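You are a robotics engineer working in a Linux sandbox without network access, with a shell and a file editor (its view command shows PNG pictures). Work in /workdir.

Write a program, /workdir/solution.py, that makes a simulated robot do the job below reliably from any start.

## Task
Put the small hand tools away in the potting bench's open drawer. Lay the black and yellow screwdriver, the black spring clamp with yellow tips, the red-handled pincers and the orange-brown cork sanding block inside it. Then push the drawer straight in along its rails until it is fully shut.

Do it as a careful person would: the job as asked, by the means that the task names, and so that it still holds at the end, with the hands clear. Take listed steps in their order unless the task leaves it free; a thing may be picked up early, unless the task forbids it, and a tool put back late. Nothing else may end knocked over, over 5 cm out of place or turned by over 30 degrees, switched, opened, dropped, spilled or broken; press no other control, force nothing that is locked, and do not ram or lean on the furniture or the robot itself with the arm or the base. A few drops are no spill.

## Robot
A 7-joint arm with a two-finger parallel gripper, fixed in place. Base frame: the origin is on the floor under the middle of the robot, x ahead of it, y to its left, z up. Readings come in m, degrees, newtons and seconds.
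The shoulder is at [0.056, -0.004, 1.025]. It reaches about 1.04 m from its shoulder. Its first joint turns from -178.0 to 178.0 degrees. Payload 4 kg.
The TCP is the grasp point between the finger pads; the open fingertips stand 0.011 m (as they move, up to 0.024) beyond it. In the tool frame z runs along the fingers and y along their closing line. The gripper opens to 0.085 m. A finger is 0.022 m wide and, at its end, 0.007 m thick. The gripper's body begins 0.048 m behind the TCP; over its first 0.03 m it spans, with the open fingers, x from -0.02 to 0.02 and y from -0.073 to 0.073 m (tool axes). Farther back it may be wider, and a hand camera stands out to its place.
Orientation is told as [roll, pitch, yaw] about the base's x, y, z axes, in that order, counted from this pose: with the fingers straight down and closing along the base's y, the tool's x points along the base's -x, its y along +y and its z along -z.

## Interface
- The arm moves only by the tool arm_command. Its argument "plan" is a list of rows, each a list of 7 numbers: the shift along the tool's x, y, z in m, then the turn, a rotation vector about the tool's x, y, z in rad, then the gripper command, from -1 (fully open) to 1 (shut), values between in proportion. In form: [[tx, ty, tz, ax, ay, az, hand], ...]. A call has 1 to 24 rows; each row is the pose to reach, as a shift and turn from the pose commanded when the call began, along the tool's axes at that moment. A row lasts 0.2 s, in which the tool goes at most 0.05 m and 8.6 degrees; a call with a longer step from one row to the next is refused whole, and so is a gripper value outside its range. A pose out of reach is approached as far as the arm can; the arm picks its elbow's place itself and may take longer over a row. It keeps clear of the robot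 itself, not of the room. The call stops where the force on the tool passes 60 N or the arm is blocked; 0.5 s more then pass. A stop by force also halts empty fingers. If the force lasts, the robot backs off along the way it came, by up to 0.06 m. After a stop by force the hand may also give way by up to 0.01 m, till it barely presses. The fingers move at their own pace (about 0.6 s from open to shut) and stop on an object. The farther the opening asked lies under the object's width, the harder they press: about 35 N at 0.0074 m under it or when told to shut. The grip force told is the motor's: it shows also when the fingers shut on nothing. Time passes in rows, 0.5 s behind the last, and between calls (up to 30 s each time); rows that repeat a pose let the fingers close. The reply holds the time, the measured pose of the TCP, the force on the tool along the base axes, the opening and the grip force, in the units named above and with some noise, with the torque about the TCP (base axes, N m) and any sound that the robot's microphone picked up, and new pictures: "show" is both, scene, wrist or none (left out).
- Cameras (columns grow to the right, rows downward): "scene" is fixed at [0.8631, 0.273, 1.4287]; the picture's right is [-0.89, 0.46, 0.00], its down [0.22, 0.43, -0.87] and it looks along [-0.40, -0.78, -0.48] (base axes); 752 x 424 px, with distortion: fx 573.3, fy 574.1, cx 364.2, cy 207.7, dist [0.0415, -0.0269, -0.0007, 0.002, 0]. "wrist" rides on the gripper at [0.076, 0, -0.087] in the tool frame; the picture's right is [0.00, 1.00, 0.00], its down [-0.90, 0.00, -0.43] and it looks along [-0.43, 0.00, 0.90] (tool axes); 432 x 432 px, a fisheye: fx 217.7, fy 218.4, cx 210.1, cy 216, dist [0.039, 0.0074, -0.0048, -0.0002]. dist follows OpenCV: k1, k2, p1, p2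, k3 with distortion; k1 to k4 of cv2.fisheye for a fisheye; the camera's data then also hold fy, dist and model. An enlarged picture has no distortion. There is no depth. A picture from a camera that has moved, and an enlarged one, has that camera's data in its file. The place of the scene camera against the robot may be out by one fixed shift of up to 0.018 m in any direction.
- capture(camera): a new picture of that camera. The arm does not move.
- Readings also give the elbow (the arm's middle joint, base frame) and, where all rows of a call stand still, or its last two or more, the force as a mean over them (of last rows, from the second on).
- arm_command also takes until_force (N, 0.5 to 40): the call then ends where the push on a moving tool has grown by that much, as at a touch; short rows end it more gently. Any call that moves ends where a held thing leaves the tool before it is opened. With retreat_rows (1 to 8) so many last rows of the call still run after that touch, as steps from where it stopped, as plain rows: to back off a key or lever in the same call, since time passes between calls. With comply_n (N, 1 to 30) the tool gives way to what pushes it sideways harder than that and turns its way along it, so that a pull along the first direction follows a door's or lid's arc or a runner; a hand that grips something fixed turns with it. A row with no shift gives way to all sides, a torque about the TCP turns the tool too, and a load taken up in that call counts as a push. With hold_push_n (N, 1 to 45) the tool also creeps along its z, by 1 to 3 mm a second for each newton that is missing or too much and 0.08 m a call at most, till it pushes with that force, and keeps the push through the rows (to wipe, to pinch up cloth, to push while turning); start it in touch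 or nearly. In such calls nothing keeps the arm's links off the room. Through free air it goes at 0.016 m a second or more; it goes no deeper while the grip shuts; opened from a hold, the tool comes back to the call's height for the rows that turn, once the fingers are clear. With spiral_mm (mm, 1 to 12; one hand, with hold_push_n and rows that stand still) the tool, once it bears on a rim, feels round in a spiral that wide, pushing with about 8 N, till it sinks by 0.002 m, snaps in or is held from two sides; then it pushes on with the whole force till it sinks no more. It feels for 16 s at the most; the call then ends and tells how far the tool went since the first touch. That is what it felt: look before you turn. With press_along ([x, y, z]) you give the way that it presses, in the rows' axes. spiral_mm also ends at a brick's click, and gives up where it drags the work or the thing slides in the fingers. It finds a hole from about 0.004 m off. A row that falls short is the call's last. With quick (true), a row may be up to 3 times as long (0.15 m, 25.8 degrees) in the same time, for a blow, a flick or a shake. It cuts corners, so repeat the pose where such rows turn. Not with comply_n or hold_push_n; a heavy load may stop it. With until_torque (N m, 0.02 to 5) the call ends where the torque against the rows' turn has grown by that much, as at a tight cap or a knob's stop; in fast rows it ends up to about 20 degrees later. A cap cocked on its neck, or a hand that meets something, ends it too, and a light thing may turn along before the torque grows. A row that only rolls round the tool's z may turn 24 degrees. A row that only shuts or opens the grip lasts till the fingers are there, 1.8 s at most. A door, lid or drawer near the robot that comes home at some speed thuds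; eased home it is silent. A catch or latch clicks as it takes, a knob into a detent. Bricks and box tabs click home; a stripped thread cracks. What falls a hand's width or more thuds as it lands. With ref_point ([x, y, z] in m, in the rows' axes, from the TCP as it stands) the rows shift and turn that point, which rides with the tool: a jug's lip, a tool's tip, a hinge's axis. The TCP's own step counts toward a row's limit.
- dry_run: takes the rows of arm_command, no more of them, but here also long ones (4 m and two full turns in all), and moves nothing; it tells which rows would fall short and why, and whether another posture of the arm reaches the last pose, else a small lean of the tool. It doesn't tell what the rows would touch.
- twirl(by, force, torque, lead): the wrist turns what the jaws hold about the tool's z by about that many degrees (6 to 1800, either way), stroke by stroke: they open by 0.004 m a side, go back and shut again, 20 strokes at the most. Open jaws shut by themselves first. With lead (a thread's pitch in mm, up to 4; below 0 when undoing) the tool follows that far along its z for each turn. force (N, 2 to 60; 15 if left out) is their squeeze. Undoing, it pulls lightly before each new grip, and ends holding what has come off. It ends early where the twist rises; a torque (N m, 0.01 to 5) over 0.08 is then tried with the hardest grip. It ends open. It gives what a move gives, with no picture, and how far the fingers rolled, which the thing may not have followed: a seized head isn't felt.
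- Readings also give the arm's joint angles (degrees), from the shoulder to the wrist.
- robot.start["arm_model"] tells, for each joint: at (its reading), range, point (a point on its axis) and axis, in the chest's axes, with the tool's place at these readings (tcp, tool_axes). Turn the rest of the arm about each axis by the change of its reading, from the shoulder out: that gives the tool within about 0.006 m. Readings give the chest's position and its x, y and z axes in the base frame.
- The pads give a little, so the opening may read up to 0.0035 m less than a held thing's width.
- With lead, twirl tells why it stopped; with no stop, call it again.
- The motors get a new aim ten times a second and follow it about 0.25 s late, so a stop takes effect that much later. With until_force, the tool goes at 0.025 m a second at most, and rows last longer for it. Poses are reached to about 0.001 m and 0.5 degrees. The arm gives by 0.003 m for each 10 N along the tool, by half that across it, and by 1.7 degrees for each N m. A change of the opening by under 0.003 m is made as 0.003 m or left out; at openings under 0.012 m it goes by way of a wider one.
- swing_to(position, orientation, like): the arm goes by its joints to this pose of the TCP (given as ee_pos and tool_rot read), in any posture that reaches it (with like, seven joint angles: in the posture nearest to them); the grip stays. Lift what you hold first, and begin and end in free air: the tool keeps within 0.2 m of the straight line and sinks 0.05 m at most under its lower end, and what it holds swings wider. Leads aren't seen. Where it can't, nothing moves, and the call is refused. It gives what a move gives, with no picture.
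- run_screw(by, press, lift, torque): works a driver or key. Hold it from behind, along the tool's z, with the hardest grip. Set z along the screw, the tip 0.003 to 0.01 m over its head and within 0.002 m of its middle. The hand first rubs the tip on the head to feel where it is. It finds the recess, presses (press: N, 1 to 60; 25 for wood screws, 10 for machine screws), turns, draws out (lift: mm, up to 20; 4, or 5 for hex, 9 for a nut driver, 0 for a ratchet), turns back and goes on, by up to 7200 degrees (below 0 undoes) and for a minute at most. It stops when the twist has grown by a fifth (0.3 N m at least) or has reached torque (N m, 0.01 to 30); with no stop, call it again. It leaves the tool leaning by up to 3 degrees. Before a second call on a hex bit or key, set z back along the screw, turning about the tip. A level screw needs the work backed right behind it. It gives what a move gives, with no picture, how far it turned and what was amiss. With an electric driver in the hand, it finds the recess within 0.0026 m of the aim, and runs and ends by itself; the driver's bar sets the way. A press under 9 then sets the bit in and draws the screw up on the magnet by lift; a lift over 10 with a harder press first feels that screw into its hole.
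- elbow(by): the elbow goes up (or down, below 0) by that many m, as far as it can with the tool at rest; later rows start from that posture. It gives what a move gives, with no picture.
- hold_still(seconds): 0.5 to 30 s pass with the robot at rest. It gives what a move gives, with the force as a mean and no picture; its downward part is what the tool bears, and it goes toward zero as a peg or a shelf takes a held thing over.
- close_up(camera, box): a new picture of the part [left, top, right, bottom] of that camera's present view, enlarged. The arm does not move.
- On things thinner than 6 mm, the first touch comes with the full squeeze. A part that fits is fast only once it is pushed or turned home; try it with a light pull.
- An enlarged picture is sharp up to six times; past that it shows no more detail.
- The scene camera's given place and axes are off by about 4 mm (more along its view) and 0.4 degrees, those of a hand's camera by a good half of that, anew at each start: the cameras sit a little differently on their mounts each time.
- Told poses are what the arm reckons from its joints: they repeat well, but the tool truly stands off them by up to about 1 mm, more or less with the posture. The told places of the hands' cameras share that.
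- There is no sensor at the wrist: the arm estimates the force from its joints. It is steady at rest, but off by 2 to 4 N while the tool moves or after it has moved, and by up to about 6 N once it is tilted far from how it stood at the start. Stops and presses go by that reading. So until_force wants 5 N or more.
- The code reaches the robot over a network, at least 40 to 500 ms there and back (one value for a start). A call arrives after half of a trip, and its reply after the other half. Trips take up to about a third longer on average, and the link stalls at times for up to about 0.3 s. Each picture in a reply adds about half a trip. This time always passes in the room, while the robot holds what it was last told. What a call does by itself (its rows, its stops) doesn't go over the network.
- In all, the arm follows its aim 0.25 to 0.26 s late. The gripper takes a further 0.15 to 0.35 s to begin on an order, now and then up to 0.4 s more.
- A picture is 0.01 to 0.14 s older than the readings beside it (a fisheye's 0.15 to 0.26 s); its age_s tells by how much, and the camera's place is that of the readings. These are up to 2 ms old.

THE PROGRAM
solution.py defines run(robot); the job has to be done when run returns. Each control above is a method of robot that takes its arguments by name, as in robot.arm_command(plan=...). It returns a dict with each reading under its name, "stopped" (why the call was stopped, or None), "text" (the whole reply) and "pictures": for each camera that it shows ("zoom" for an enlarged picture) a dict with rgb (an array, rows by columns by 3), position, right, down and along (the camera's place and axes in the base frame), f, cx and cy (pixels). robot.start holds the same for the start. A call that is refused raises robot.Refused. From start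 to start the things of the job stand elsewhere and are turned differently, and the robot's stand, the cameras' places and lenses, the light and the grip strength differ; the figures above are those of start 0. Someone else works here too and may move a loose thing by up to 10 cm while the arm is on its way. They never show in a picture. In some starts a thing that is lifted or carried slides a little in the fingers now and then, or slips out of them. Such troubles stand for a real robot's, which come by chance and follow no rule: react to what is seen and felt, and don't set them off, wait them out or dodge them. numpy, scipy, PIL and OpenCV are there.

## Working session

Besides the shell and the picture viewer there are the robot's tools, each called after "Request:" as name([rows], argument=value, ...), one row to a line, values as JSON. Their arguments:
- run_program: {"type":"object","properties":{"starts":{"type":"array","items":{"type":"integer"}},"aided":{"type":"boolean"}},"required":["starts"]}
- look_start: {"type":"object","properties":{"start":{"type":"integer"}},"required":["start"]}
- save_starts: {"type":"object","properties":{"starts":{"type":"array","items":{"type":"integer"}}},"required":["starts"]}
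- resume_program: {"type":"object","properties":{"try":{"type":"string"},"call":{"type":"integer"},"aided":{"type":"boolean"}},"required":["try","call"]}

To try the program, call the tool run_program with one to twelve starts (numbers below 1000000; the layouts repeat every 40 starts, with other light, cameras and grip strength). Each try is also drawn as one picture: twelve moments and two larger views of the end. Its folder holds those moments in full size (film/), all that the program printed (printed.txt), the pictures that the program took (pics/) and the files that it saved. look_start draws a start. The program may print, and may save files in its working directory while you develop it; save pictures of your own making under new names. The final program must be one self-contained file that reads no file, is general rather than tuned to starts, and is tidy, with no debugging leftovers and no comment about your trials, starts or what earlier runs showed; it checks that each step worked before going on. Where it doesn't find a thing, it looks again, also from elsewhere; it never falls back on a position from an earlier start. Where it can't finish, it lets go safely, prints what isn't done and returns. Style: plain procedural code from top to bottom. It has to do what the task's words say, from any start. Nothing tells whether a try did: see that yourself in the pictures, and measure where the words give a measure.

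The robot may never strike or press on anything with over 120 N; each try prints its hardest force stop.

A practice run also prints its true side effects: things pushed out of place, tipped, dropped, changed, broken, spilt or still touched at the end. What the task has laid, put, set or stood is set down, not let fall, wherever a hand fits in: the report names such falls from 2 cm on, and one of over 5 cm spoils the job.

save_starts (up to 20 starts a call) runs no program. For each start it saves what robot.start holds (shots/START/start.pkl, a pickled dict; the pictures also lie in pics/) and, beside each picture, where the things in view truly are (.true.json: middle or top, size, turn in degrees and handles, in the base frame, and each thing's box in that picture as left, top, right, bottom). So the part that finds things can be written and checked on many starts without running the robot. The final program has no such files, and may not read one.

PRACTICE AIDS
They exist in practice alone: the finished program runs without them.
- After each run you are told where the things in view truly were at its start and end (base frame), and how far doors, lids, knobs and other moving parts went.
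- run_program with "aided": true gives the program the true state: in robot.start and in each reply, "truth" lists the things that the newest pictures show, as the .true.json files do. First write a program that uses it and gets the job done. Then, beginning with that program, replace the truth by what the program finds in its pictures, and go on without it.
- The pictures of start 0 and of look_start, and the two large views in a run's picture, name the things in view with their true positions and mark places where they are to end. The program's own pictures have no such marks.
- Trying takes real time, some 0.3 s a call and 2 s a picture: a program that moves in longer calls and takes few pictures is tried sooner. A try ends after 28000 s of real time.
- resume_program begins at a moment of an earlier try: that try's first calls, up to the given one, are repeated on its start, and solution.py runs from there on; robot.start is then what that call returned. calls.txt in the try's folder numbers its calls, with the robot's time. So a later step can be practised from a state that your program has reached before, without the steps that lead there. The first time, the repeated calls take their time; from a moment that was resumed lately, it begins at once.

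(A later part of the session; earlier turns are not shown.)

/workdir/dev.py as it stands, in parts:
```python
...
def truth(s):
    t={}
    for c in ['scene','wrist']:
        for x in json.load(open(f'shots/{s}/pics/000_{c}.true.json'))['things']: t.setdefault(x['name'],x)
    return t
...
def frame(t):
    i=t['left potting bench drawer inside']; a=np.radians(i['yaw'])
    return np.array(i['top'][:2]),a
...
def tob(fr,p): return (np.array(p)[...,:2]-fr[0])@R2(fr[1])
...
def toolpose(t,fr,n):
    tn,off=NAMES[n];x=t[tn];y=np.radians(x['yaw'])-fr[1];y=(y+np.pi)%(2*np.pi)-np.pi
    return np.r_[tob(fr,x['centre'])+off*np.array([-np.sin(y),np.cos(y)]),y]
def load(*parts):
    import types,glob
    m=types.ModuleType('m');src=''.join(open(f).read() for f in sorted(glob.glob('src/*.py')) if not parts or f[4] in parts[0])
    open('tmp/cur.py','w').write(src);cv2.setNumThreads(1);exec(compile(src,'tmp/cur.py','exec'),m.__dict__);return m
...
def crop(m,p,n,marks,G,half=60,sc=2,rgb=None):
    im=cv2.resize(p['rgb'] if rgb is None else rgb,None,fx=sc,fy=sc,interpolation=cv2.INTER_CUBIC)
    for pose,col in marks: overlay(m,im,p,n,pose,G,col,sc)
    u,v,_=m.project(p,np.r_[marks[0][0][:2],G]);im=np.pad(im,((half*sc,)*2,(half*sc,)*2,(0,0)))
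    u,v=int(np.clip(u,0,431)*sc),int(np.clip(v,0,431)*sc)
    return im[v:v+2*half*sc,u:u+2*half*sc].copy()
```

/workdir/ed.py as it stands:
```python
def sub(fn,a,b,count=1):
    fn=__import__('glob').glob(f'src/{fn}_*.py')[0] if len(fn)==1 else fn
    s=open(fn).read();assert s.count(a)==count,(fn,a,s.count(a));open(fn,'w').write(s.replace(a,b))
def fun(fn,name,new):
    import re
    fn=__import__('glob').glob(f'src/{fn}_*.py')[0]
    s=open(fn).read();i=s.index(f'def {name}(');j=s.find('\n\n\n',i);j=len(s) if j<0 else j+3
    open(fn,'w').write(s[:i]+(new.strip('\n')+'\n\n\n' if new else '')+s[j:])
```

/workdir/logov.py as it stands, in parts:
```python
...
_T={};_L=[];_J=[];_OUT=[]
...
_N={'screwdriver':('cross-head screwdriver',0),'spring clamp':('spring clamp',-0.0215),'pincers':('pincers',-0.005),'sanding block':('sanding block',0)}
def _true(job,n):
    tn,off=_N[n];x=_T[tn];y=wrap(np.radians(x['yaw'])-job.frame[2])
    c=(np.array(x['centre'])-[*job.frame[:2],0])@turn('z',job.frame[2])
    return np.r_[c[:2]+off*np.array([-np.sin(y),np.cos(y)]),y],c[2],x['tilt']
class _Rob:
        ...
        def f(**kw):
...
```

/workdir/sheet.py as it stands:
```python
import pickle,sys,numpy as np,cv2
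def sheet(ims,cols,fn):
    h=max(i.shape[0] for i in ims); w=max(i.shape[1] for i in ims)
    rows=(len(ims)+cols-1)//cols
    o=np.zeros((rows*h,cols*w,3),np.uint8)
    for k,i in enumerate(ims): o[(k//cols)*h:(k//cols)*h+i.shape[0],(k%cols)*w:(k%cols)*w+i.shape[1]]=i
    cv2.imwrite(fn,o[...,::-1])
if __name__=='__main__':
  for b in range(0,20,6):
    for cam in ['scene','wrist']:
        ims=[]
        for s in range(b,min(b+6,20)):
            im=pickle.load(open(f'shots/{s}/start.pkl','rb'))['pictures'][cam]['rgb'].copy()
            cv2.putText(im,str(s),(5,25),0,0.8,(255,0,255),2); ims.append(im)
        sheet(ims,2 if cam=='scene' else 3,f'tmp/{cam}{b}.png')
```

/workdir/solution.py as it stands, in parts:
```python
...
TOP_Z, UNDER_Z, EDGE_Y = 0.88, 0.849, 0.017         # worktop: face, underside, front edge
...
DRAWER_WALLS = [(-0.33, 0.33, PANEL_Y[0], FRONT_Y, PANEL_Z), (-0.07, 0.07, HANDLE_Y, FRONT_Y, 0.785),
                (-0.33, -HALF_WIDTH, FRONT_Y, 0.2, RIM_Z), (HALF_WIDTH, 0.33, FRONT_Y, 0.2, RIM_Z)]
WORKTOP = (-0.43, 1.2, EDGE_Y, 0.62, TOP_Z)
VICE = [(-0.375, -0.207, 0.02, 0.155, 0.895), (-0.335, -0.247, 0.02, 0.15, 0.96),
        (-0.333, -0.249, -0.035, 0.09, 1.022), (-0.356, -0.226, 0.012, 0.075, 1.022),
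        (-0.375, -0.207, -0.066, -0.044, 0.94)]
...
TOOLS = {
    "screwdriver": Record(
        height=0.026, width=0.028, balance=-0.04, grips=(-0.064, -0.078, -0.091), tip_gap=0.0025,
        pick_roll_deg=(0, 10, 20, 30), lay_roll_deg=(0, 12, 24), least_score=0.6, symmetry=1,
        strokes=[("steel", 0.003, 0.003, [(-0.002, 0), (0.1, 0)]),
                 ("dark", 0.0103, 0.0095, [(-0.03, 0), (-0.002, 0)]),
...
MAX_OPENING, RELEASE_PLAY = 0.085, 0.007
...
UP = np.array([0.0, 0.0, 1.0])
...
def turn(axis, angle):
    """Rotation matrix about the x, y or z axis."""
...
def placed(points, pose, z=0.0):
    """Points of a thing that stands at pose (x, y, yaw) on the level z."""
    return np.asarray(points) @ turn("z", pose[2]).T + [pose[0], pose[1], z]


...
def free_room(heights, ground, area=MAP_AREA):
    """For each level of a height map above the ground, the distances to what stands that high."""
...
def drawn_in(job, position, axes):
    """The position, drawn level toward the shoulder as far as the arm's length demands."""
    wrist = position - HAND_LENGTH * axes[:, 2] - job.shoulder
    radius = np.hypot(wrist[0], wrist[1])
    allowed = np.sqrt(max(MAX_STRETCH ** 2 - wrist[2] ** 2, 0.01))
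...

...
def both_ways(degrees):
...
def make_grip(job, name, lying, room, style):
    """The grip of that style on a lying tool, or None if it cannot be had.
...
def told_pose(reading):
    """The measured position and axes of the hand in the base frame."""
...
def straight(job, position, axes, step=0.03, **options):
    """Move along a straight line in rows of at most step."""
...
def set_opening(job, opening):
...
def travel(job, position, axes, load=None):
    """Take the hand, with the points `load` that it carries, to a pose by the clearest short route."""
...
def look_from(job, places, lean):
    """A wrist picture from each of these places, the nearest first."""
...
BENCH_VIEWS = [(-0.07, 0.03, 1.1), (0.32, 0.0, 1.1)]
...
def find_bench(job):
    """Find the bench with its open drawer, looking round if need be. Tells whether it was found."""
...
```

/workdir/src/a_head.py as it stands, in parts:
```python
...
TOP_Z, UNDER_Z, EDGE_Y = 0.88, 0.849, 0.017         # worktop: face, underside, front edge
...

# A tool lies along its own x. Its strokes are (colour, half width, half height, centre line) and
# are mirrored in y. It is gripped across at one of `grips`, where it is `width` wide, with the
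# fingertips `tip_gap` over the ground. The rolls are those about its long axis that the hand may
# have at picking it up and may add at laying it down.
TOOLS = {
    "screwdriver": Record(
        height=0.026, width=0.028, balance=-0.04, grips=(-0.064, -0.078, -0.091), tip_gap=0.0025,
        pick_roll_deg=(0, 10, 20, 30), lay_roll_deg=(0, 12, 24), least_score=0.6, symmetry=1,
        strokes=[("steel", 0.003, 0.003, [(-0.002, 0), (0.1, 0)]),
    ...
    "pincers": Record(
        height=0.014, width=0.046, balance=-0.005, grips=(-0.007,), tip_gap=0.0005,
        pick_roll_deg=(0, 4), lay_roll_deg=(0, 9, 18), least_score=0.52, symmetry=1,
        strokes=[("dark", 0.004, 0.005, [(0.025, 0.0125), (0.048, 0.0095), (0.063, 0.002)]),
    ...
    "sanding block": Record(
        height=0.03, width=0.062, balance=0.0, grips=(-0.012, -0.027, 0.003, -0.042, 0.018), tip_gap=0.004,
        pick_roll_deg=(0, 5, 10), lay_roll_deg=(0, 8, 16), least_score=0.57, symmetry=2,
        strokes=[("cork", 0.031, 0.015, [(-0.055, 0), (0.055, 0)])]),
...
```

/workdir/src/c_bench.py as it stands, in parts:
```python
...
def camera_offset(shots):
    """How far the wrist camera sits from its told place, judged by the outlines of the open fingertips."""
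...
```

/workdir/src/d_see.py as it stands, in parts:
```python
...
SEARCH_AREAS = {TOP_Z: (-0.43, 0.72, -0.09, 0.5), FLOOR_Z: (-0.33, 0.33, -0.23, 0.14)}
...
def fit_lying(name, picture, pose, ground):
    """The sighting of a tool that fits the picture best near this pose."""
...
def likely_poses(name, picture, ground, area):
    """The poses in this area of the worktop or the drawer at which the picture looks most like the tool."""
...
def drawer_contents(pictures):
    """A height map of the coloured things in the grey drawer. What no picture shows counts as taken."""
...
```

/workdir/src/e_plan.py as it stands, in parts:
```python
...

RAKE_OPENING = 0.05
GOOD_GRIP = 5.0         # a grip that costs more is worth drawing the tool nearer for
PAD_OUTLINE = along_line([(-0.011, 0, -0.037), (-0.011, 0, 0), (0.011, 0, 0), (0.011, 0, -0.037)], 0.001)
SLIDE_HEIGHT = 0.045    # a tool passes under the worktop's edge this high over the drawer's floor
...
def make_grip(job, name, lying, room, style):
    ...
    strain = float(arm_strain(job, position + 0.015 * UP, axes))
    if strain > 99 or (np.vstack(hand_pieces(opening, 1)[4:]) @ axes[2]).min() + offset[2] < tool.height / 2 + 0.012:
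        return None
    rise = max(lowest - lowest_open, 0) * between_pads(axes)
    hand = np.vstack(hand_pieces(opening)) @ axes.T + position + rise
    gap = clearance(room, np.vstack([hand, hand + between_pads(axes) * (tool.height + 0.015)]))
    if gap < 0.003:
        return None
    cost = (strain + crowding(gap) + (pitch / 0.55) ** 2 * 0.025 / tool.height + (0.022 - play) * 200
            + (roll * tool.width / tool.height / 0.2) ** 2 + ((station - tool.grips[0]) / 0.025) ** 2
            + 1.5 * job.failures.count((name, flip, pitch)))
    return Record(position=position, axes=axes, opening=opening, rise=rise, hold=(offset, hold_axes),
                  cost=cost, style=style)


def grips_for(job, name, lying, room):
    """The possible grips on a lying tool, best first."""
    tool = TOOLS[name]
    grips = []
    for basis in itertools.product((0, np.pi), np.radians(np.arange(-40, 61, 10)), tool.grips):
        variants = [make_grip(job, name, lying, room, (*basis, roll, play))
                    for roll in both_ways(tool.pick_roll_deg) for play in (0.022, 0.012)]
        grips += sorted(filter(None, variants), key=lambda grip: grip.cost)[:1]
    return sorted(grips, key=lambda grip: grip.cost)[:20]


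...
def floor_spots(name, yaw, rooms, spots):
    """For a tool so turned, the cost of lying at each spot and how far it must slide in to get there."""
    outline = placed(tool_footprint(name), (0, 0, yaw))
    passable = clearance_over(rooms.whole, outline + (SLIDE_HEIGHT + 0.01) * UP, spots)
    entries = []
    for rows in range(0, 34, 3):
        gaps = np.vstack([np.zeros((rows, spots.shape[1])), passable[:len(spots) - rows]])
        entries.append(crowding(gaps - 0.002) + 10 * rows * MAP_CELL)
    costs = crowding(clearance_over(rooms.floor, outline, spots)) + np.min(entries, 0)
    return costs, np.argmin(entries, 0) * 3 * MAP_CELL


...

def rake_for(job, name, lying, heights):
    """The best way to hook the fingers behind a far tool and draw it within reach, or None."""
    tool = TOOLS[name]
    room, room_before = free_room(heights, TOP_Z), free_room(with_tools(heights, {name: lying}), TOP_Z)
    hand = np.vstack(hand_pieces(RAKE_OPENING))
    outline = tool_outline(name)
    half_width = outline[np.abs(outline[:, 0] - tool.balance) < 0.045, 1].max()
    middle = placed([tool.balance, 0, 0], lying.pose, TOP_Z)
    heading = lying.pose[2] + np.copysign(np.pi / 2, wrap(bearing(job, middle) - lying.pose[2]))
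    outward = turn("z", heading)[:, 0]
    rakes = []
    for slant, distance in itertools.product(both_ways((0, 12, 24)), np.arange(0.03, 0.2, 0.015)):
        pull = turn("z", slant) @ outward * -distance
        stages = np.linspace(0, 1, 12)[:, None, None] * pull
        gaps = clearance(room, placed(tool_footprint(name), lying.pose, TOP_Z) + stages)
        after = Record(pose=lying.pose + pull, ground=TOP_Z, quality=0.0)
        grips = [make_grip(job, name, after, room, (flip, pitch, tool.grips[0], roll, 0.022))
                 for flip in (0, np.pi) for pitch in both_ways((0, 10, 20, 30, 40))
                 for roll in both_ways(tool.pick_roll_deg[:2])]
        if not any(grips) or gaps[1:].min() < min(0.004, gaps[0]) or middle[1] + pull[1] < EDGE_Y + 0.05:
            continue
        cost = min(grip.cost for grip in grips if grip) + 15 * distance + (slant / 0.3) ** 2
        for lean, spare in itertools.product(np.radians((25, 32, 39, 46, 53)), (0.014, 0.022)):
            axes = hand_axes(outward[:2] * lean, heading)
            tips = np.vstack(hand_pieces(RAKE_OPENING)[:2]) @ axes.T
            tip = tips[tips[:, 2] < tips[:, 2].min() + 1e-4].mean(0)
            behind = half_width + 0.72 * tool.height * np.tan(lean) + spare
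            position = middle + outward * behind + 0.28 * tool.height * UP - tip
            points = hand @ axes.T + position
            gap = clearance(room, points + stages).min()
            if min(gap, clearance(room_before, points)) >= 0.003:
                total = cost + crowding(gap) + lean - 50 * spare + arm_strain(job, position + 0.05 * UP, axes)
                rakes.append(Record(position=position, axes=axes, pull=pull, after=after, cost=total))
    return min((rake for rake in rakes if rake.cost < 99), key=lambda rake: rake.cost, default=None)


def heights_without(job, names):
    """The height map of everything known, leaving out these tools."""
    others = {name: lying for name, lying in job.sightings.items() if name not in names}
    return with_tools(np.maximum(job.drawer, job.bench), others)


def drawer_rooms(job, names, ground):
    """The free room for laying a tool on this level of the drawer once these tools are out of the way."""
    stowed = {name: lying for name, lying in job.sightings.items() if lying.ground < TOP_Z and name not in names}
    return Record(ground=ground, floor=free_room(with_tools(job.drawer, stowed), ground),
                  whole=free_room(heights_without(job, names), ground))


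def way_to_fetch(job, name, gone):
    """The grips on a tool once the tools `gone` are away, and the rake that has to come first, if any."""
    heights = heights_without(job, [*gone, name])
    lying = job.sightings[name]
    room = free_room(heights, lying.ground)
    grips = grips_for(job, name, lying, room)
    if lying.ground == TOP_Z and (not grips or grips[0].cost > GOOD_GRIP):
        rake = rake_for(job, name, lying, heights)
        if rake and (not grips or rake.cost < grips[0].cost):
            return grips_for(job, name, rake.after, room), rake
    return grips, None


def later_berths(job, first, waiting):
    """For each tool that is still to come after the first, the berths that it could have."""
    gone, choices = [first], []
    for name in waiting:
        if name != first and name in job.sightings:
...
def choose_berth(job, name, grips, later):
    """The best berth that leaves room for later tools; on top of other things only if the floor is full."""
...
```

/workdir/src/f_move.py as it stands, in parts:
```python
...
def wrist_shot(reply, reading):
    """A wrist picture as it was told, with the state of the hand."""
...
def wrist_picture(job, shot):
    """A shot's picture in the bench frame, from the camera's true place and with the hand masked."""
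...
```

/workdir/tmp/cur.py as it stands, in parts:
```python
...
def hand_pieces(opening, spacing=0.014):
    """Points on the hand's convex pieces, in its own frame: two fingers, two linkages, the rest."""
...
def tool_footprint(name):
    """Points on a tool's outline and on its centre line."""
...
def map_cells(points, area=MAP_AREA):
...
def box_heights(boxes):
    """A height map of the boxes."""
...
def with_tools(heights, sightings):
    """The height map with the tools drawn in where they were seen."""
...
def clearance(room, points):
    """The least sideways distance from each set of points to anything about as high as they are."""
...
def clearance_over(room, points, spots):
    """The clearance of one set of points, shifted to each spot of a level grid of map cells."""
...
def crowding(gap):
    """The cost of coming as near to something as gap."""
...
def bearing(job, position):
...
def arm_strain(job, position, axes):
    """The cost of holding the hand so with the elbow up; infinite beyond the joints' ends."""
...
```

```bash
cd /workdir && python3 - <<'E'
from ed import *
sub('a','''        height=0.014, width=0.046, balance=-0.005, grips=(-0.007,), tip_gap=0.0005,
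        pick_roll_deg=(0, 4),''','''        height=0.014, width=0.045, balance=-0.005, grips=(-0.009,), tip_gap=0.0, wedge=True,
        pick_roll_deg=(0, 3),''')
sub('a','tip_gap=0.0025,\n        pick_roll_deg=(0, 10','tip_gap=0.002, wedge=False,\n        pick_roll_deg=(0, 10')
sub('a','tip_gap=0.0025,\n','tip_gap=0.002, wedge=False,\n')
sub('a','tip_gap=0.004,\n','tip_gap=0.004, wedge=False,\n')
sub('e','''            + 1.5 * job.failures''','''            + tool.wedge * (min(hold_axes[0, 2], 0) / 0.13) ** 2 + 1.5 * job.failures''')
E
cat > tmp/plan.py <<'E'
from dev import *
import time,sys
m=load('abce');np.set_printoptions(precision=3,suppress=True)
low=m.box_heights(m.DRAWER_WALLS+[(-0.33,0.33,0.085,0.2,0.765),(-0.24,0.0,-0.139,-0.117,0.761),(-0.189,-0.011,-0.065,-0.051,0.735)])
cv2.circle(low,tuple(np.round(m.map_cells([0.17,-0.108])).astype(int)),20,0.752,-1)
top=m.box_heights([m.WORKTOP]+m.VICE);cv2.circle(top,tuple(np.round(m.map_cells([0.52,0.225])).astype(int)),29,1.02,-1)
ims=[];rng=np.random.default_rng(0)
for s in (range(int(sys.argv[1]),28,2) if len(sys.argv)<3 else map(int,sys.argv[2:])):
    t0=time.time();t=truth(s);fr=frame(t)
    job=m.Record(shoulder=np.r_[tob(fr,m.SHOULDER),1.025],drawer=low,bench=top,failures=[],refused_berths=[],sightings={n:m.Record(pose=toolpose(t,fr,n),ground=0.88,gape=0) for n in m.TOOLS})
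    o=[];L=[];waiting=list(m.TOOLS)
    for k in range(9):
        for n in waiting:
            G,rake=m.way_to_fetch(job,n,[])
            if rake: job.sightings[n]=rake.after;o.append('RAKE');break
            b=G and m.choose_berth(job,n,G,m.later_berths(job,n,waiting))
            if b:
                sgn=np.cos(b.grip.style[0])
                o.append(f"|{n[:2]}{'' if b.ground<0.73 else ' HIGH'} {b.cost:.0f}/{b.grip.cost:.1f} p{sgn*np.degrees(b.grip.style[1]):.0f} r{np.degrees(b.grip.style[3]):.0f}");L.append(b)
                job.sightings[n]=m.Record(pose=b.pose+rng.normal(size=3)*(0.0025,0.0025,0.015),ground=0.727,gape=0);waiting.remove(n);break
            o.append('NONE'+n[:2])
        else: break
    print(s,job.shoulder[:2].round(2),'%.0fs'%(time.time()-t0),*o,flush=True)
    im=np.repeat((np.clip((low-0.7)*2000,0,255)).astype(np.uint8)[...,None],3,2)
    for b in L:
        cv2.polylines(im,[np.round(m.map_cells(b.outline)).astype(np.int32)],True,(255,255,0))
        for q in m.map_cells(b.fingers): cv2.circle(im,tuple(np.round(q).astype(int)),0,(255,0,0))
        cv2.line(im,*[tuple(np.round(m.map_cells(q)).astype(int)) for q in (b.position,b.position-0.1*b.axes[:,2])],(0,255,0))
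    ims.append(cv2.resize(im[70:182,68:292][::-1].copy(),None,fx=1.3,fy=1.3));cv2.putText(ims[-1],str(s),(15,30),0,0.5,(255,0,255))
sheet(ims,4,f'tmp/a{sys.argv[1]}.png')
E
(python3 - 0 < tmp/plan.py > tmp/o0 2>&1 &  python3 - 1 < tmp/plan.py > tmp/o1 2>&1; wait); sort -n tmp/o0 tmp/o1
```

```text
0 [ 0.04 -0.62] 42s |sc 15/8.7 p10 r-30 |sp 4/0.4 p20 r0 RAKE |pi 21/3.1 p-10 r0 |sa 9/2.5 p10 r5
1 [ 0.08 -0.65] 24s |sc 3/1.6 p-30 r0 |sp 11/0.9 p-30 r0 |pi HIGH 3/1.1 p20 r0 |sa 4/2.2 p30 r0
2 [ 0.07 -0.57] 23s |sc 3/1.0 p10 r10 |sp 3/0.7 p10 r0 |pi 25/7.6 p-20 r0 |sa 9/2.8 p-40 r0
3 [ 0.17 -0.57] 38s |sc 3/1.0 p10 r10 |sp 3/1.7 p-0 r-4 RAKE |pi 19/0.8 p20 r0 |sa 8/1.7 p40 r0
4 [ 0.17 -0.57] 46s |sc 3/0.9 p0 r10 |sp 5/0.9 p-30 r0 |pi 9/0.0 p0 r0 RAKE |sa 9/1.1 p-30 r0
5 [ 0.09 -0.62] 30s |sc 4/2.3 p10 r10 |sp 5/2.4 p40 r4 |pi 22/1.6 p0 r3 |sa 7/1.7 p-40 r0
6 [-0.03 -0.57] 37s |sc 16/8.5 p-0 r30 |sp 9/0.4 p-20 r0 |pi 33/28.2 p-40 r0 |sa 10/0.7 p-20 r0
7 [ 0.09 -0.62] 40s |sc 5/0.9 p-30 r0 |sp 10/0.9 p-30 r0 |pi HIGH 18/17.3 p-30 r0 RAKE |sa 4/1.7 p10 r5
8 [-0.01 -0.57] 32s |sc 13/10.4 p10 r10 |sp 7/0.9 p-30 r0 |pi HIGH 4/0.8 p-0 r-3 |sa 6/1.6 p0 r5
9 [ 0.12 -0.62] 24s |sc 3/0.7 p20 r0 |sp 11/3.4 p-10 r8 |pi 7/3.5 p-10 r0 |sa 16/2.9 p-40 r0
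10 [-0.03 -0.57] 27s |sc 3/0.3 p0 r0 |sp 9/0.9 p-30 r0 |pi 23/6.5 p-10 r3 |sa 6/1.9 p-10 r0
11 [-0.33 -0.47] 29s |sc 7/1.3 p20 r10 |sp 11/0.9 p-30 r0 |pi 11/1.0 p20 r0 |sa 6/0.4 p-10 r0
12 [ 0.08 -0.55] 27s |sc 5/4.2 p-30 r10 RAKE |sp 8/3.8 p-20 r-8 |pi 22/4.0 p-10 r3 |sa 14/1.1 p-30 r0
13 [ 0.07 -0.57] 25s |sc 4/0.4 p20 r0 |sp 9/0.1 p-10 r0 |pi 5/0.7 p20 r0 |sa 8/1.7 p40 r0
14 [-0.01 -0.62] 24s |sc 6/3.6 p20 r0 |sp 1/0.4 p-20 r0 NONEpi |sa 10/5.8 p40 r-10 NONEpi
15 [ 0.12 -0.57] 29s |sc 3/1.6 p20 r0 NONEsp |pi 19/0.7 p20 r0 RAKE |sp 7/0.5 p10 r0 |sa 7/2.5 p-30 r0
16 [ 0.08 -0.6 ] 22s |sc 3/0.9 p-30 r0 |sp 10/0.8 p0 r4 |pi 10/1.6 p30 r0 |sa HIGH 1/0.4 p-20 r0
17 [-0.03 -0.57] 20s |sc 3/0.0 p0 r0 |sp 3/0.9 p30 r0 |pi 25/7.6 p-20 r0 |sa 7/1.7 p40 r0
18 [ 0.08 -0.6 ] 24s |sc 5/0.9 p-30 r0 NONEsp |pi 5/1.6 p30 r0 RAKE |sp 14/2.1 p0 r-4 |sa 8/2.1 p40 r0
19 [-0.16 -0.56] 23s |sc 7/5.1 p0 r-20 |sp 3/0.7 p10 r0 NONEpi |sa 8/0.9 p-20 r0 NONEpi
20 [-0.03 -0.57] 27s |sc 4/0.4 p20 r0 |sp 15/1.8 p10 r-4 RAKE |pi 21/7.6 p-20 r0 |sa 9/0.4 p0 r0
21 [-0.03 -0.57] 30s |sc 12/7.3 p-30 r-20 |sp 11/0.9 p-30 r0 |pi 8/3.1 p-10 r0 RAKE |sa HIGH 0/0.4 p-20 r0
22 [-0.03 -0.57] 19s |sc 2/0.9 p-30 r0 |sp 13/0.4 p-20 r0 |pi 22/4.9 p-10 r0 |sa 8/1.7 p40 r0
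23 [-0.03 -0.57] 23s RAKE |sc 4/0.2 p-10 r0 |sp 10/0.9 p-30 r0 |pi 15/4.3 p-10 r3 |sa 9/0.0 p0 r0
24 [-0.17 -0.55] 28s |sc 5/3.9 p10 r20 RAKE |sp 10/0.9 p-30 r0 RAKE |pi 15/2.0 p30 r0 |sa 6/1.8 p-20 r0
25 [ 0.03 -0.55] 23s |sc 5/1.7 p-20 r-10 |sp 9/0.9 p-30 r0 |pi 20/2.2 p-10 r0 |sa 7/4.1 p0 r10
26 [ 0.08 -0.6 ] 21s |sc 1/0.0 p0 r0 |sp 4/1.4 p-20 r-4 |pi 25/7.6 p-20 r0 RAKE |sa 15/1.2 p20 r0
27 [ 0.13 -0.6 ] 19s |sc 11/8.3 p40 r-10 |sp 4/0.7 p10 r-4 |pi 23/2.2 p0 r0 |sa 4/1.7 p-40 r0
```

View /workdir/tmp/a0.png

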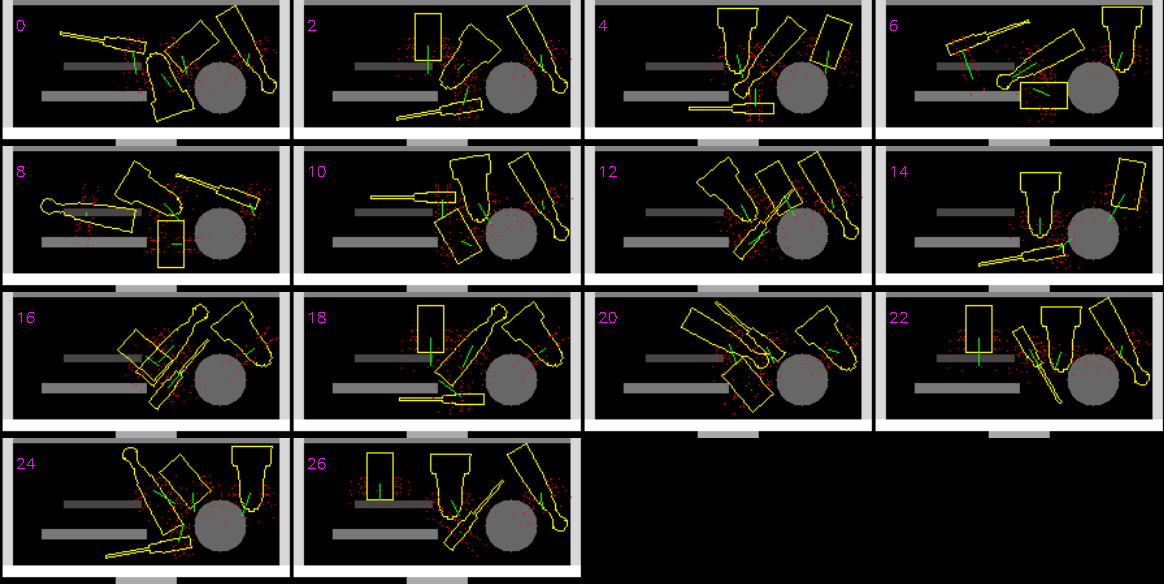

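```bash
cd /workdir && cat >> dev.py <<'E'
def pics(m,run):
    """entries of a new-style log: wrist pictures in the program's final frame"""
    L=pickle.load(open(f'runs/{run}/log.pkl','rb'));F=L[-1]['frame'];fr=(F[:2],F[2])
    off=m.camera_offset([m.wrist_shot(e,e['reading']) for e in L if 'survey' in e['who']][:4])
    for e in L[1:]:
        if 'wrist' in e['pictures']:
            job=m.Record(frame=F,reading=e['reading'],camera_offset=off)
            yield m.Record(run=run,n=e['n'],who=e['who'],get=lambda e=e,job=job:m.wrist_picture(job,m.wrist_shot(e,e['reading'])),job=job,e=e,fr=fr)
E
cat > tmp/a.py <<'E'
from dev import *
m=load('abcdf');ims=[]
for run in ['012_start10','012_start11','012_start12','012_start13','012_start14','012_start49']:
    E=[e for e in pics(m,run) if 'survey' in e.who]
    h=m.drawer_contents([e.get() for e in E[:2]])
    k=np.clip(np.round((h-0.727)/0.008),0,5).astype(int)
    im=np.array([(0,0,0),(0,0,255),(0,200,0),(255,255,0),(255,128,0),(255,0,0)],np.uint8)[k]
    ims.append(cv2.resize(im[75:200,72:288][::-1].copy(),None,fx=1.5,fy=1.5,interpolation=0))
sheet(ims,3,'tmp/a.png')
E=[e for e in pics(m,'012_start11') if any('find_missing' in w for w in e.who)][-8:]
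ims=[]
for e in E:
    p=e.get();pose=toolpose(e.e['truth'],e.fr,'screwdriver');f=m.fit_lying('screwdriver',p,pose,0.727)
    print(e.n,p['position'].round(2),pose.round(3),round(f.score,2),round(f.shown,2),[q.round(2) for q in m.likely_poses('screwdriver',p,0.727,m.SEARCH_AREAS[0.727])][:3])
    ims.append(crop(m,p,'screwdriver',[(pose,(255,0,0))],0.727,50,2))
sheet(ims,4,'tmp/b.png')
E
python3 - < tmp/a.py
```

```text
210 [-0.07  0.05  1.22] [ 0.121  0.033 -1.532] -0.0 0.0 [array([-0.15, -0.11,  2.98]), array([-0.05, -0.12,  0.  ]), array([ 0.01, -0.03,  6.13])]
212 [0.32 0.01 1.22] [ 0.121  0.033 -1.532] 0.06 0.03 [array([ 0.17, -0.05,  3.14])]
214 [ 0.22 -0.09  1.17] [ 0.121  0.033 -1.532] 0.28 0.2 [array([0.05, 0.04, 0.  ]), array([-0.08,  0.04,  3.14]), array([-0.  , -0.03,  2.83])]
216 [-0.11 -0.17  1.17] [ 0.121  0.033 -1.532] 0.51 0.35 [array([-0.09,  0.06,  3.14]), array([ 0.12, -0.08,  5.65]), array([0.01, 0.  , 5.5 ])]
218 [ 0.06 -0.14  1.14] [ 0.121  0.033 -1.532] 0.48 0.33 [array([-0.09,  0.06,  3.14]), array([0.04, 0.06, 0.  ]), array([ 0.02, -0.03,  0.  ])]
220 [-0.2   0.14  1.24] [ 0.121  0.033 -1.532] 0.0 0.0 [array([ 0.32, -0.11,  5.34]), array([ 0.33, -0.05,  0.  ])]
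222 [0.14 0.1  1.2 ] [ 0.121  0.033 -1.532] 0.05 0.04 [array([ 0.  , -0.03,  2.83]), array([ 0.12, -0.07,  5.97]), array([ 0.01, -0.04,  5.97])]
224 [ 0.36 -0.06  1.22] [ 0.121  0.033 -1.532] 0.04 0.01 [array([0.05, 0.  , 5.81])]
```

View /workdir/tmp/a.png

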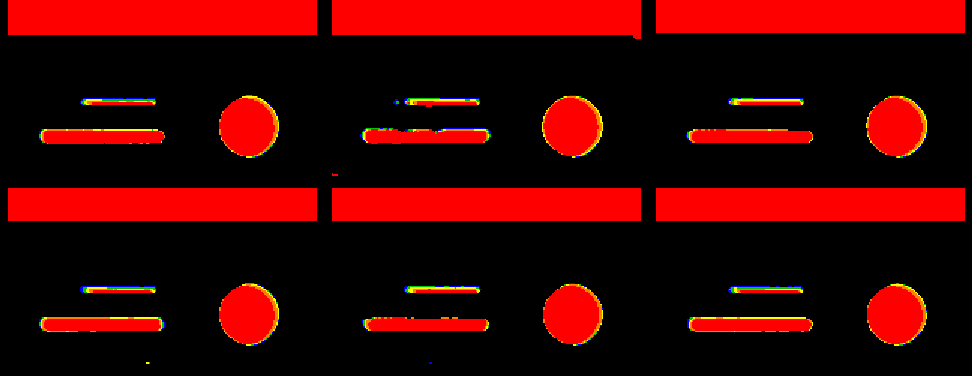

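View /workdir/tmp/b.png

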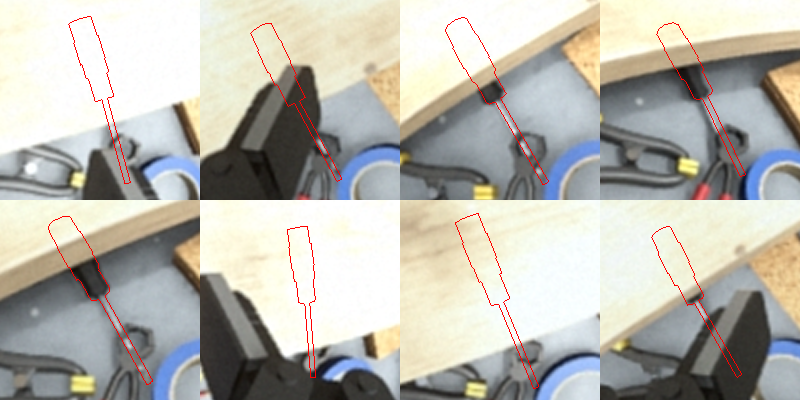

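```bash
cd /workdir && cat > tmp/exp4.py <<'E'

def run(robot):
    robot=_Rob(robot)
    job = Record(robot=robot, reading=robot.start, opening=MAX_OPENING, camera_offset=np.zeros(3),
                 drawer=box_heights(DRAWER_WALLS), bench=box_heights([WORKTOP, *VICE]),
                 sightings={}, failures=[], refused_berths=[])
    find_bench(job)
    look_from(job,BENCH_VIEWS[:1],0.55)
    def state():
        robot.capture(camera='wrist');t=_T[_N[name][0]];p,a=told_pose(job.reading)
        return '%s t%s w%.1f'%(((np.array(t['centre'])-p)@a*1000).round().astype(int)[::2],t['tilt'],job.reading['gripper_width']*1000)
    room=free_room(job.bench,TOP_Z)
    for name,stations,home in [('sanding block',(-27,-42,3,-27,-12,18),(-0.1,0.1,2.4)),('screwdriver',(-64,-78,-91,-78,-64,-91),(0.04,0.12,0.0)),('spring clamp',(15,)*5,(0.22,0.17,2.9))]:
      for st in stations:
        robot.capture(camera='wrist')
        pose,z,tilt=_true(job,name)
        G=[make_grip(job,name,Record(pose=pose,ground=TOP_Z),room,(f,p,st/1000,r,0.022)) for f in (0,np.pi) for p in both_ways((0,10,20,30,40)) for r in both_ways(TOOLS[name].pick_roll_deg+(12,))]
        if not any(G) or z<TOP_Z: print(name,'none');break
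        g=min(filter(None,G),key=lambda g:g.cost);P,A=g.position,g.axes
        job.opening=g.opening
        travel(job,P+0.06*UP,A)
        straight(job,P+g.rise,A,0.008)
        set_opening(job,0);o=[state()]
        straight(job,drawn_in(job,P+0.055*UP,A),A,0.012);o.append(state())
        P=placed(g.hold[0],home,TOP_Z+TOOLS[name].height/2);A=turn('z',home[2])@g.hold[1]
        if job.reading['gripper_width']>0.02:
            for k in range(2):
                straight(job,P+[0.03,-0.03,0.08],turn('z',0.3)@A,0.025);straight(job,drawn_in(job,P+0.055*UP,A),A,0.025)
                job.reading=robot.hold_still(seconds=4)
                o.append(state())
            straight(job,P+0.002*UP+g.rise,A,0.01)
            set_opening(job,g.opening)
        print(name[:4],st,*o)
        straight(job,drawn_in(job,P+0.07*UP,A),A)
E
cat src/*.py logov.py tmp/exp4.py > solution.py
```

```text
(no output)
```

Request:
run_program(starts=[12], aided=true)

```text
start 12: the program ran to its end; ended at 437 s after 301 calls; force stops 0; side effects: none; picture: runs/018_start12/film.png
truly, at the start (base frame, m): cross-head screwdriver middle [0.822, 0.196, 0.893], turned -98.0 degrees; left potting bench drawer inside top [0.612, 0.079, 0.727], turned -90.0 degrees; spring clamp middle [0.782, -0.122, 0.892], turned 76.0 degrees; pincers middle [0.681, -0.219, 0.887], turned -65.0 degrees; sanding block middle [0.71, 0.194, 0.895], turned -129.0 degrees; left potting bench drawer middle [0.515, 0.079, 0.759], slid to 0.3 (shut 0.0, open 0.385); vice screw bar middle [0.558, 0.37, 0.926], turned to 0.0 degrees (shut 0.0, open 200.0); vice jaw middle [0.633, 0.37, 0.95], slid to 0.0 (shut 0.0, open 0.08); folding rule middle [0.484, 0.199, 0.744], turned -90.0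 degrees; masking tape middle [0.504, -0.091, 0.739], turned -90.0 degrees; pincers handle middle [0.665, -0.221, 0.887], turned to 0.0 degrees (shut 0.0, open 35.0); pencil middle [0.554, 0.179, 0.731], turned -90.0 degrees
truly, at the end (base frame, m): cross-head screwdriver middle [0.73, 0.04, 0.893], turned -89.0 degrees; left potting bench drawer inside top [0.612, 0.079, 0.727], turned -90.0 degrees; spring clamp middle [0.758, -0.135, 0.892], turned 77.0 degrees; pincers middle [0.681, -0.219, 0.887], turned -65.0 degrees; sanding block middle [0.723, 0.176, 0.911], turned 41.0 degrees; left potting bench drawer middle [0.515, 0.079, 0.759], slid to 0.3 (shut 0.0, open 0.385); pincers handle middle [0.665, -0.221, 0.887], turned to 0.0 degrees (shut 0.0, open 35.0); plant label middle [0.85, -0.27, 0.881], turned 0.0 degrees; pot of basil middle [1.048, -0.22, 1.005], turned 0.0 degrees; clay plant pot middle [0.828, -0.44, 0.95], turned 0.0 degrees; rag middle [1.049, 0.079, 0.883], its own corners [[0.914, 0.217, 0.883], [0.91, -0.047, 0.884], [1.177, -0.054, 0.883], [1.18, 0.21, 0.884]], 100% lying open; masking tape middle [0.504, -0.091, 0.739], turned -90.0 degrees; plant saucer middle [1.048, -0.44, 0.894], turned 0.0 degrees; pencil middle [0.554, 0.179, 0.731], turned -90.0 degrees
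truly, parts that move: left potting bench drawer slides from 0 (shut) to 385 (open) mm: 300 at the start, 300 to 300 on the way, 300 at the end; vice screw bar turns from 0 (shut) to 200 (open) degrees: 0 at the start, 0 to 0 on the way, 0 at the end; vice jaw slides from 0 (shut) to 80 (open) mm: 0 at the start, 0 to 0 on the way, 0 at the end; pincers handle turns from 0 (shut) to 35 (open) degrees: 0 at the start, 0 to 0 on the way, 0 at the end
sand -27 [-15   7] t0 w61.9 [-15   7] t0 w61.9 [-16  10] t5 w61.9 [-16  13] t9 w61.9
sand -42 [33  5] t0 w61.9 [33  5] t0 w61.9 [34  4] t1 w61.9 [34  4] t1 w61.9
sand 3 [-15   7] t0 w61.9 [-15   7] t0 w61.9 [-15   6] t0 w61.9 [-15   7] t0 w61.9
sand -27 [16  8] t0 w61.9 [16  7] t0 w61.9 [16  7] t0 w61.9 [16  8] t0 w61.9
sand -12 [ 1 10] t0 w61.9 [ 1 10] t0 w61.9 [0 9] t0 w61.9 [1 9] t0 w61.9
sand 18 [-29   4] t0 w61.9 [-28   4] t0 w61.9 [-30   7] t4 w61.9 [-30   7] t4 w61.9
scre -64 [-52  -7] t1 w28.0 [-52  -6] t1 w28.0 [-52  -6] t1 w28.0 [-52  -7] t1 w28.0
scre -78 [-66   4] t1 w28.3 [-66   4] t1 w28.3 [-66   4] t0 w28.3 [-66   3] t1 w28.3
scre -91 [-79   3] t0 w28.0 [-80   2] t0 w28.0 [-80   2] t0 w28.0 [-79   2] t0 w28.0
scre -78 [-66   4] t1 w28.3 [-78  57] t60 w0.0
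scre -64 [-52   6] t60 w28.8 [-51   6] t60 w28.8 [-51   6] t60 w28.8 [-51   5] t60 w28.8
scre -91 [-80   1] t60 w28.0 [-79   1] t60 w28.0 [-80   1] t60 w28.0 [-79   1] t60 w28.0
spri 15 [-24   9] t1 w57.1 [-24   8] t1 w57.1 [-24   9] t1 w57.1 [-25   9] t1 w57.1
spri 15 [-25   8] t1 w56.8 [-25   8] t1 w56.8 [-26   8] t2 w56.8 [-26   8] t2 w56.8
spri 15 [-25   8] t1 w56.8 [-25   8] t1 w56.8 [-25   8] t1 w56.8 [-25   8] t1 w56.8
spri 15 [-26   8] t1 w56.8 [-26   8] t1 w56.8 [-25   8] t1 w56.8 [-26   8] t1 w56.8
spri 15 [-26   8] t1 w56.8 [-26   9] t1 w56.8 [-26   9] t1 w56.8 [-27   9] t1 w56.8
```

```bash
cd /workdir && python3 - <<'E'
from ed import *
sub('a','grips=(-0.009,), tip_gap=0.0, wedge=True,\n        pick_roll_deg=(0, 3),','grips=(-0.01,), tip_gap=-0.002, wedge=True,\n        pick_roll_deg=(0, 2, 5),')
sub('a','''# A tool lies along its own x. Its strokes are (colour, half width, half height, centre line) and
# are mirrored in y. It is gripped across at one of `grips`, where it is `width` wide, with the
# fingertips `tip_gap` over the ground. The rolls are those about its long axis that the hand may
# have at picking it up and may add at laying it down.
''','''# A tool lies along its own x, with its weight at x = `balance`. Its strokes are (colour, half width,
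# half height, centre line) and are mirrored in y. It is gripped across, where it is `width` wide,
# with the pads' rear edge at one of `grips` and the fingertips aimed `tip_gap` over the ground.
# A `wedge` touches the pads at that edge alone. The rolls are those about its long axis that the
# hand may have at picking it up and may add at laying it down. It counts as seen from a match of
# `least_score` on, and looks the same `symmetry` times in a full turn.
''')
sub('e','''    cost = (strain + crowding(gap) + (pitch / 0.55) ** 2 * 0.025 / tool.height + (0.022 - play) * 200
            + (roll * tool.width / tool.height / 0.2) ** 2 + ((station - tool.grips[0]) / 0.025) ** 2
            + tool.wedge * (min(hold_axes[0, 2], 0) / 0.13) ** 2 + 1.5 * job.failures.count((name, flip, pitch)))
    return Record(position=position, axes=axes, opening=opening, rise=rise, hold=(offset, hold_axes),
                  cost=cost, style=style)''','''    edge_height = 0.022 * max(-hold_axes[0, 2], 0) + tool.width * abs(roll)
    looseness = tool.wedge * min((edge_height / 0.0018) ** 2, 12 + 500 * edge_height)
    cost = (strain + crowding(gap) + looseness + (pitch / 0.55) ** 2 + (0.022 - play) * 200
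            + (roll * tool.width / tool.height / 0.2) ** 2 + ((station - tool.grips[0]) / 0.025) ** 2
            + 1.5 * job.failures.count((name, flip, pitch)))
    return Record(position=position, axes=axes, opening=opening, rise=rise, hold=(offset, hold_axes),
                  cost=cost, loose=looseness > 3, style=style)''')
sub('e','''    return sorted(grips, key=lambda grip: grip.cost)[:20]''','''    grips.sort(key=lambda grip: grip.cost)
    return [grip for grip in grips if grips[0].loose or not grip.loose][:20]''')
sub('e','np.radians(np.arange(-40, 61, 10)), tool.grips','np.radians(PITCHES_DEG), tool.grips')
sub('e','RAKE_OPENING = 0.05\n','RAKE_OPENING = 0.05\nPITCHES_DEG = (-40, -30, -20, -13, -6, 0, 6, 13, 20, 30, 40, 50, 60)\n')
sub('e','''        after = Record(pose=lying.pose + pull, ground=TOP_Z, quality=0.0)
        grips = [make_grip(job, name, after, room, (flip, pitch, tool.grips[0], roll, 0.022))
                 for flip in (0, np.pi) for pitch in both_ways((0, 10, 20, 30, 40))
                 for roll in both_ways(tool.pick_roll_deg[:2])]
        if not any(grips) or gaps[1:].min() < min(0.004, gaps[0]) or middle[1] + pull[1] < EDGE_Y + 0.05:
            continue
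        cost = min(grip.cost for grip in grips if grip) + 15 * distance + (slant / 0.3) ** 2
''','''        if gaps[1:].min() < min(0.004, gaps[0]) or middle[1] + pull[1] < EDGE_Y + 0.05:
            continue
        after = presumed(lying.pose + pull, TOP_Z)
        cost = ease_of_grip(job, name, after, room) + 15 * distance + (slant / 0.3) ** 2
''')
sub('e','Record(position=position, axes=axes, pull=pull, after=after, cost=total)','Record(grip=None, position=position, axes=axes, pull=pull, after=after, cost=total)')
sub('e','''def rake_for(''','''def presumed(pose, ground):
    """A sighting that stands for where a tool should be, until a picture tells better."""
    return Record(pose=pose, ground=ground, gape=0.0, quality=0.0)


def ease_of_grip(job, name, lying, room):
    """The least cost of a plain grip on a tool that lies so."""
    tool = TOOLS[name]
    styles = itertools.product((0, np.pi), both_ways((0, 13, 30)), tool.grips[:1],
                               both_ways(tool.pick_roll_deg[:2]), (0.022,))
    grips = filter(None, (make_grip(job, name, lying, room, style) for style in styles))
    return min((grip.cost for grip in grips), default=np.inf)


def hand_on(name, hold, pose):
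    """The pose of a hand that has this hold on a tool which lies so on the worktop."""
    return placed(hold[0], pose, TOP_Z + TOOLS[name].height / 2), turn("z", pose[2]) @ hold[1]


def drag_for(job, name, lying, room, grip):
    """The best way to slide a loosely gripped tool over the worktop to where it can be gripped well, or None."""
    body = np.vstack([tool_footprint(name), np.vstack(hand_pieces(grip.opening)) @ grip.hold[1].T + grip.hold[0]])
    drags = []
    for slant, distance, swing in itertools.product(both_ways((0, 30, 60, 90)), (0.02, 0.06, 0.11, 0.17, 0.24),
                                                    both_ways((0, 30, 60, 90))):
        change = turn("z", bearing(job, grip.position) + slant) @ [-distance, 0, swing]
        poses = lying.pose + np.linspace(0, 1, 14)[:, None] * change
        if (poses[-1, 1] > EDGE_Y + 0.06
                and all(arm_strain(job, *hand_on(name, grip.hold, pose)) < 99 for pose in poses[:0:-3])):
            gaps = clearance(room, np.array([placed(body, pose, TOP_Z) for pose in poses]))
            if gaps.min() >= min(0.01, gaps[0] - 0.001):
                after = presumed(poses[-1], TOP_Z)
                cost = ease_of_grip(job, name, after, room) + 8 * distance + abs(swing)
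                drags.append(Record(grip=grip, after=after, cost=cost))
    return min((drag for drag in drags if drag.cost < 99), key=lambda drag: drag.cost, default=None)


def rake_for(''')
fun('e','way_to_fetch','''
def way_to_fetch(job, name, gone):
    """The grips on a tool once the tools `gone` are away, and the rake or drag that has to come first, if any."""
    heights = heights_without(job, [*gone, name])
    lying = job.sightings[name]
    room = free_room(heights, lying.ground)
    grips = grips_for(job, name, lying, room)
    shifts = []
    if lying.ground == TOP_Z and (not grips or grips[0].cost > GOOD_GRIP):
        shifts.append(rake_for(job, name, lying, heights))
    if lying.ground == TOP_Z and grips and grips[0].loose:
        shifts.append(drag_for(job, name, lying, room, grips[0]))
    shift = min(filter(None, shifts), key=lambda shift: shift.cost, default=None)
    if shift and (not grips or shift.cost < grips[0].cost):
        return grips_for(job, name, shift.after, room), shift
    return grips, None
''')
fun('e','drawer_rooms','''
def drawer_rooms(job, names, ground):
    """The free room for laying a tool on this level of the drawer once these tools are out of the way."""
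    stowed = {name: lying for name, lying in job.sightings.items() if lying.ground < TOP_Z and name not in names}
    return Record(ground=ground, floor=free_room(with_tools(bulky(job.drawer), stowed), ground),
                  bare_floor=free_room(job.drawer, ground), whole=free_room(heights_without(job, names), ground))
''')
sub('e','np.maximum(job.drawer, job.bench), others','np.maximum(bulky(job.drawer), job.bench), others')
sub('e','def heights_without(','''def bulky(heights):
    """The height map without things as slim as a pencil, across which a tool may lie."""
    core = cv2.blur(np.float32(heights > 0), (11, 11)) > 0.55
    return heights * ndimage.binary_propagation(core, mask=heights > 0)


def heights_without(''')
sub('e','''    costs = crowding(clearance_over(rooms.floor, outline, spots)) + np.min(entries, 0)
''','''    costs = (crowding(clearance_over(rooms.floor, outline, spots)) + np.min(entries, 0)
             + np.minimum(crowding(clearance_over(rooms.bare_floor, outline, spots) + 0.006), 4))
''')
E
sed -i "s/if rake: job.sightings\[n\]=rake.after;o.append('RAKE')/if rake: job.sightings[n]=rake.after;o.append('DRAG' if rake.grip else 'RAKE')/; s/(-0.33,0.33,0.085,0.2,0.765)/(-0.33,0.33,0.08,0.2,0.767)/; s/-0.051,0.735/-0.054,0.767/; s/-0.117,0.761/-0.117,0.767/; s/20,0.752/19,0.767/" tmp/plan.py
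(python3 - 0 < tmp/plan.py > tmp/o0 2>&1 &  python3 - 1 < tmp/plan.py > tmp/o1 2>&1; wait); sort -n tmp/o0 tmp/o1 | sed 's/\[.*\]//'
```

```text
Still running in the background as job /tmp/bash_jobs.1000/8626f82688bf (pid 3349).
```

```bash
cat /tmp/bash_jobs.1000/8626f82688bf/stdout /tmp/bash_jobs.1000/8626f82688bf/stderr
```

```text
0  48s |sc 9/8.7 p6 r-30 |sp 8/0.6 p13 r0 RAKE |pi 15/1.7 p-6 r0 |sa 4/1.5 p13 r5
1  35s |sc 5/1.6 p-30 r0 |sp 6/0.9 p-30 r0 |pi 4/0.8 p20 r0 |sa 5/2.3 p30 r0
2  37s |sc 3/1.0 p6 r10 |sp 3/0.2 p13 r0 |pi 10/1.3 p-0 r0 |sa 7/3.1 p-40 r0
3  56s |sc 3/0.9 p6 r10 |sp 3/1.0 p6 r-4 RAKE |pi 9/1.4 p0 r0 |sa 4/2.4 p30 r0
4  57s |sc 3/0.9 p0 r10 |sp 6/0.4 p-20 r0 |pi 4/0.4 p20 r0 RAKE |sa 6/1.3 p-30 r0
5  44s |sc 4/2.2 p6 r10 |sp 5/2.4 p40 r4 |pi 10/0.2 p13 r0 |sa 4/2.3 p-30 r0
6  43s |sc 11/8.5 p0 r30 |sp 6/0.4 p-20 r0 DRAG DRAG |pi 5/0.1 p0 r0 |sa 9/2.3 p-30 r-5
7  41s |sc 3/0.5 p-20 r0 |sp 6/0.6 p-20 r0 |pi 22/19.2 p-30 r0 RAKE |sa 6/1.4 p20 r5
8  51s |sc 11/9.3 p40 r20 |sp 5/0.4 p-20 r0 |pi 7/0.8 p-0 r0 |sa 5/1.6 p0 r5
9  50s |sc 3/0.0 p6 r0 |sp 5/3.1 p-6 r8 DRAG |pi 10/1.9 p-6 r0 |sa 6/2.5 p-40 r0
10  59s |sc 2/0.5 p13 r0 |sp 6/0.4 p-20 r0 DRAG |pi 11/0.1 p-0 r0 |sa 5/2.3 p-30 r0
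11  47s |sc 5/1.3 p20 r10 |sp 7/0.9 p-30 r0 |pi 9/0.7 p20 r0 |sa 8/0.4 p20 r0
12  51s |sc 7/4.5 p-13 r20 RAKE |sp 8/1.7 p0 r-4 |pi 9/0.9 p20 r0 |sa 6/0.9 p-30 r0
13  46s |sc 3/0.0 p0 r0 |sp 6/0.4 p-20 r0 |pi 4/0.4 p20 r0 |sa 4/2.0 p40 r0
14  30s |sc 6/3.6 p20 r0 |sp 5/0.4 p-20 r0 DRAG RAKE |pi 7/2.7 p-6 r0 |sa 10/7.1 p30 r-10
15  42s |sc 3/1.0 p6 r10 NONEsp |pi 8/0.1 p-0 r0 RAKE |sp 1/0.2 p-13 r0 |sa 5/2.7 p-30 r0
16  37s |sc 5/0.9 p-30 r0 |sp 6/0.4 p-20 r0 |pi 4/0.9 p20 r0 |sa 6/0.9 p-30 r0
17  35s |sc 3/0.0 p0 r0 |sp 5/1.6 p6 r4 |pi 10/2.2 p-6 r0 |sa 6/2.0 p40 r0
18  38s |sc 5/0.9 p-30 r0 NONEsp |pi 9/0.4 p20 r0 RAKE |sp 2/0.7 p6 r-4 |sa 6/2.4 p40 r0
19  34s |sc 6/5.5 p-0 r-20 |sp 2/0.7 p6 r-4 NONEpi |sa 5/0.8 p-20 r0 NONEpi
20  48s |sc 2/0.5 p13 r0 |sp 10/2.7 p6 r-4 DRAG |pi 9/0.3 p-0 r0 |sa 2/0.5 p-6 r0
21  47s |sc 10/7.4 p-30 r-20 |sp 6/0.4 p-20 r0 DRAG |pi 7/0.0 p-0 r0 RAKE |sa 7/0.8 p-20 r0
22  44s |sc 3/1.4 p-20 r10 |sp 1/0.4 p-20 r0 DRAG |pi 9/0.5 p-0 r0 |sa 5/2.5 p30 r0
23  48s RAKE |sc 3/1.2 p0 r10 |sp 6/0.5 p-20 r0 DRAG |pi 8/1.7 p-6 r0 |sa 9/0.4 p6 r0
24  42s |sc 5/4.2 p20 r20 RAKE |sp 7/1.1 p-20 r-4 DRAG |pi 12/0.9 p30 r0 |sa 2/0.0 p-6 r0
25  42s |sc 4/1.2 p-20 r0 |sp 6/0.4 p-20 r0 |pi 7/2.2 p-6 r0 |sa 11/3.3 p6 r10
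26  33s |sc 1/0.0 p-6 r0 |sp 6/0.9 p-30 r0 |pi 10/2.1 p-6 r0 RAKE |sa 12/1.1 p13 r0
27  31s |sc 11/8.4 p40 r-10 |sp 10/0.9 p13 r0 |pi 4/0.4 p20 r0 |sa 4/2.0 p-40 r0
```

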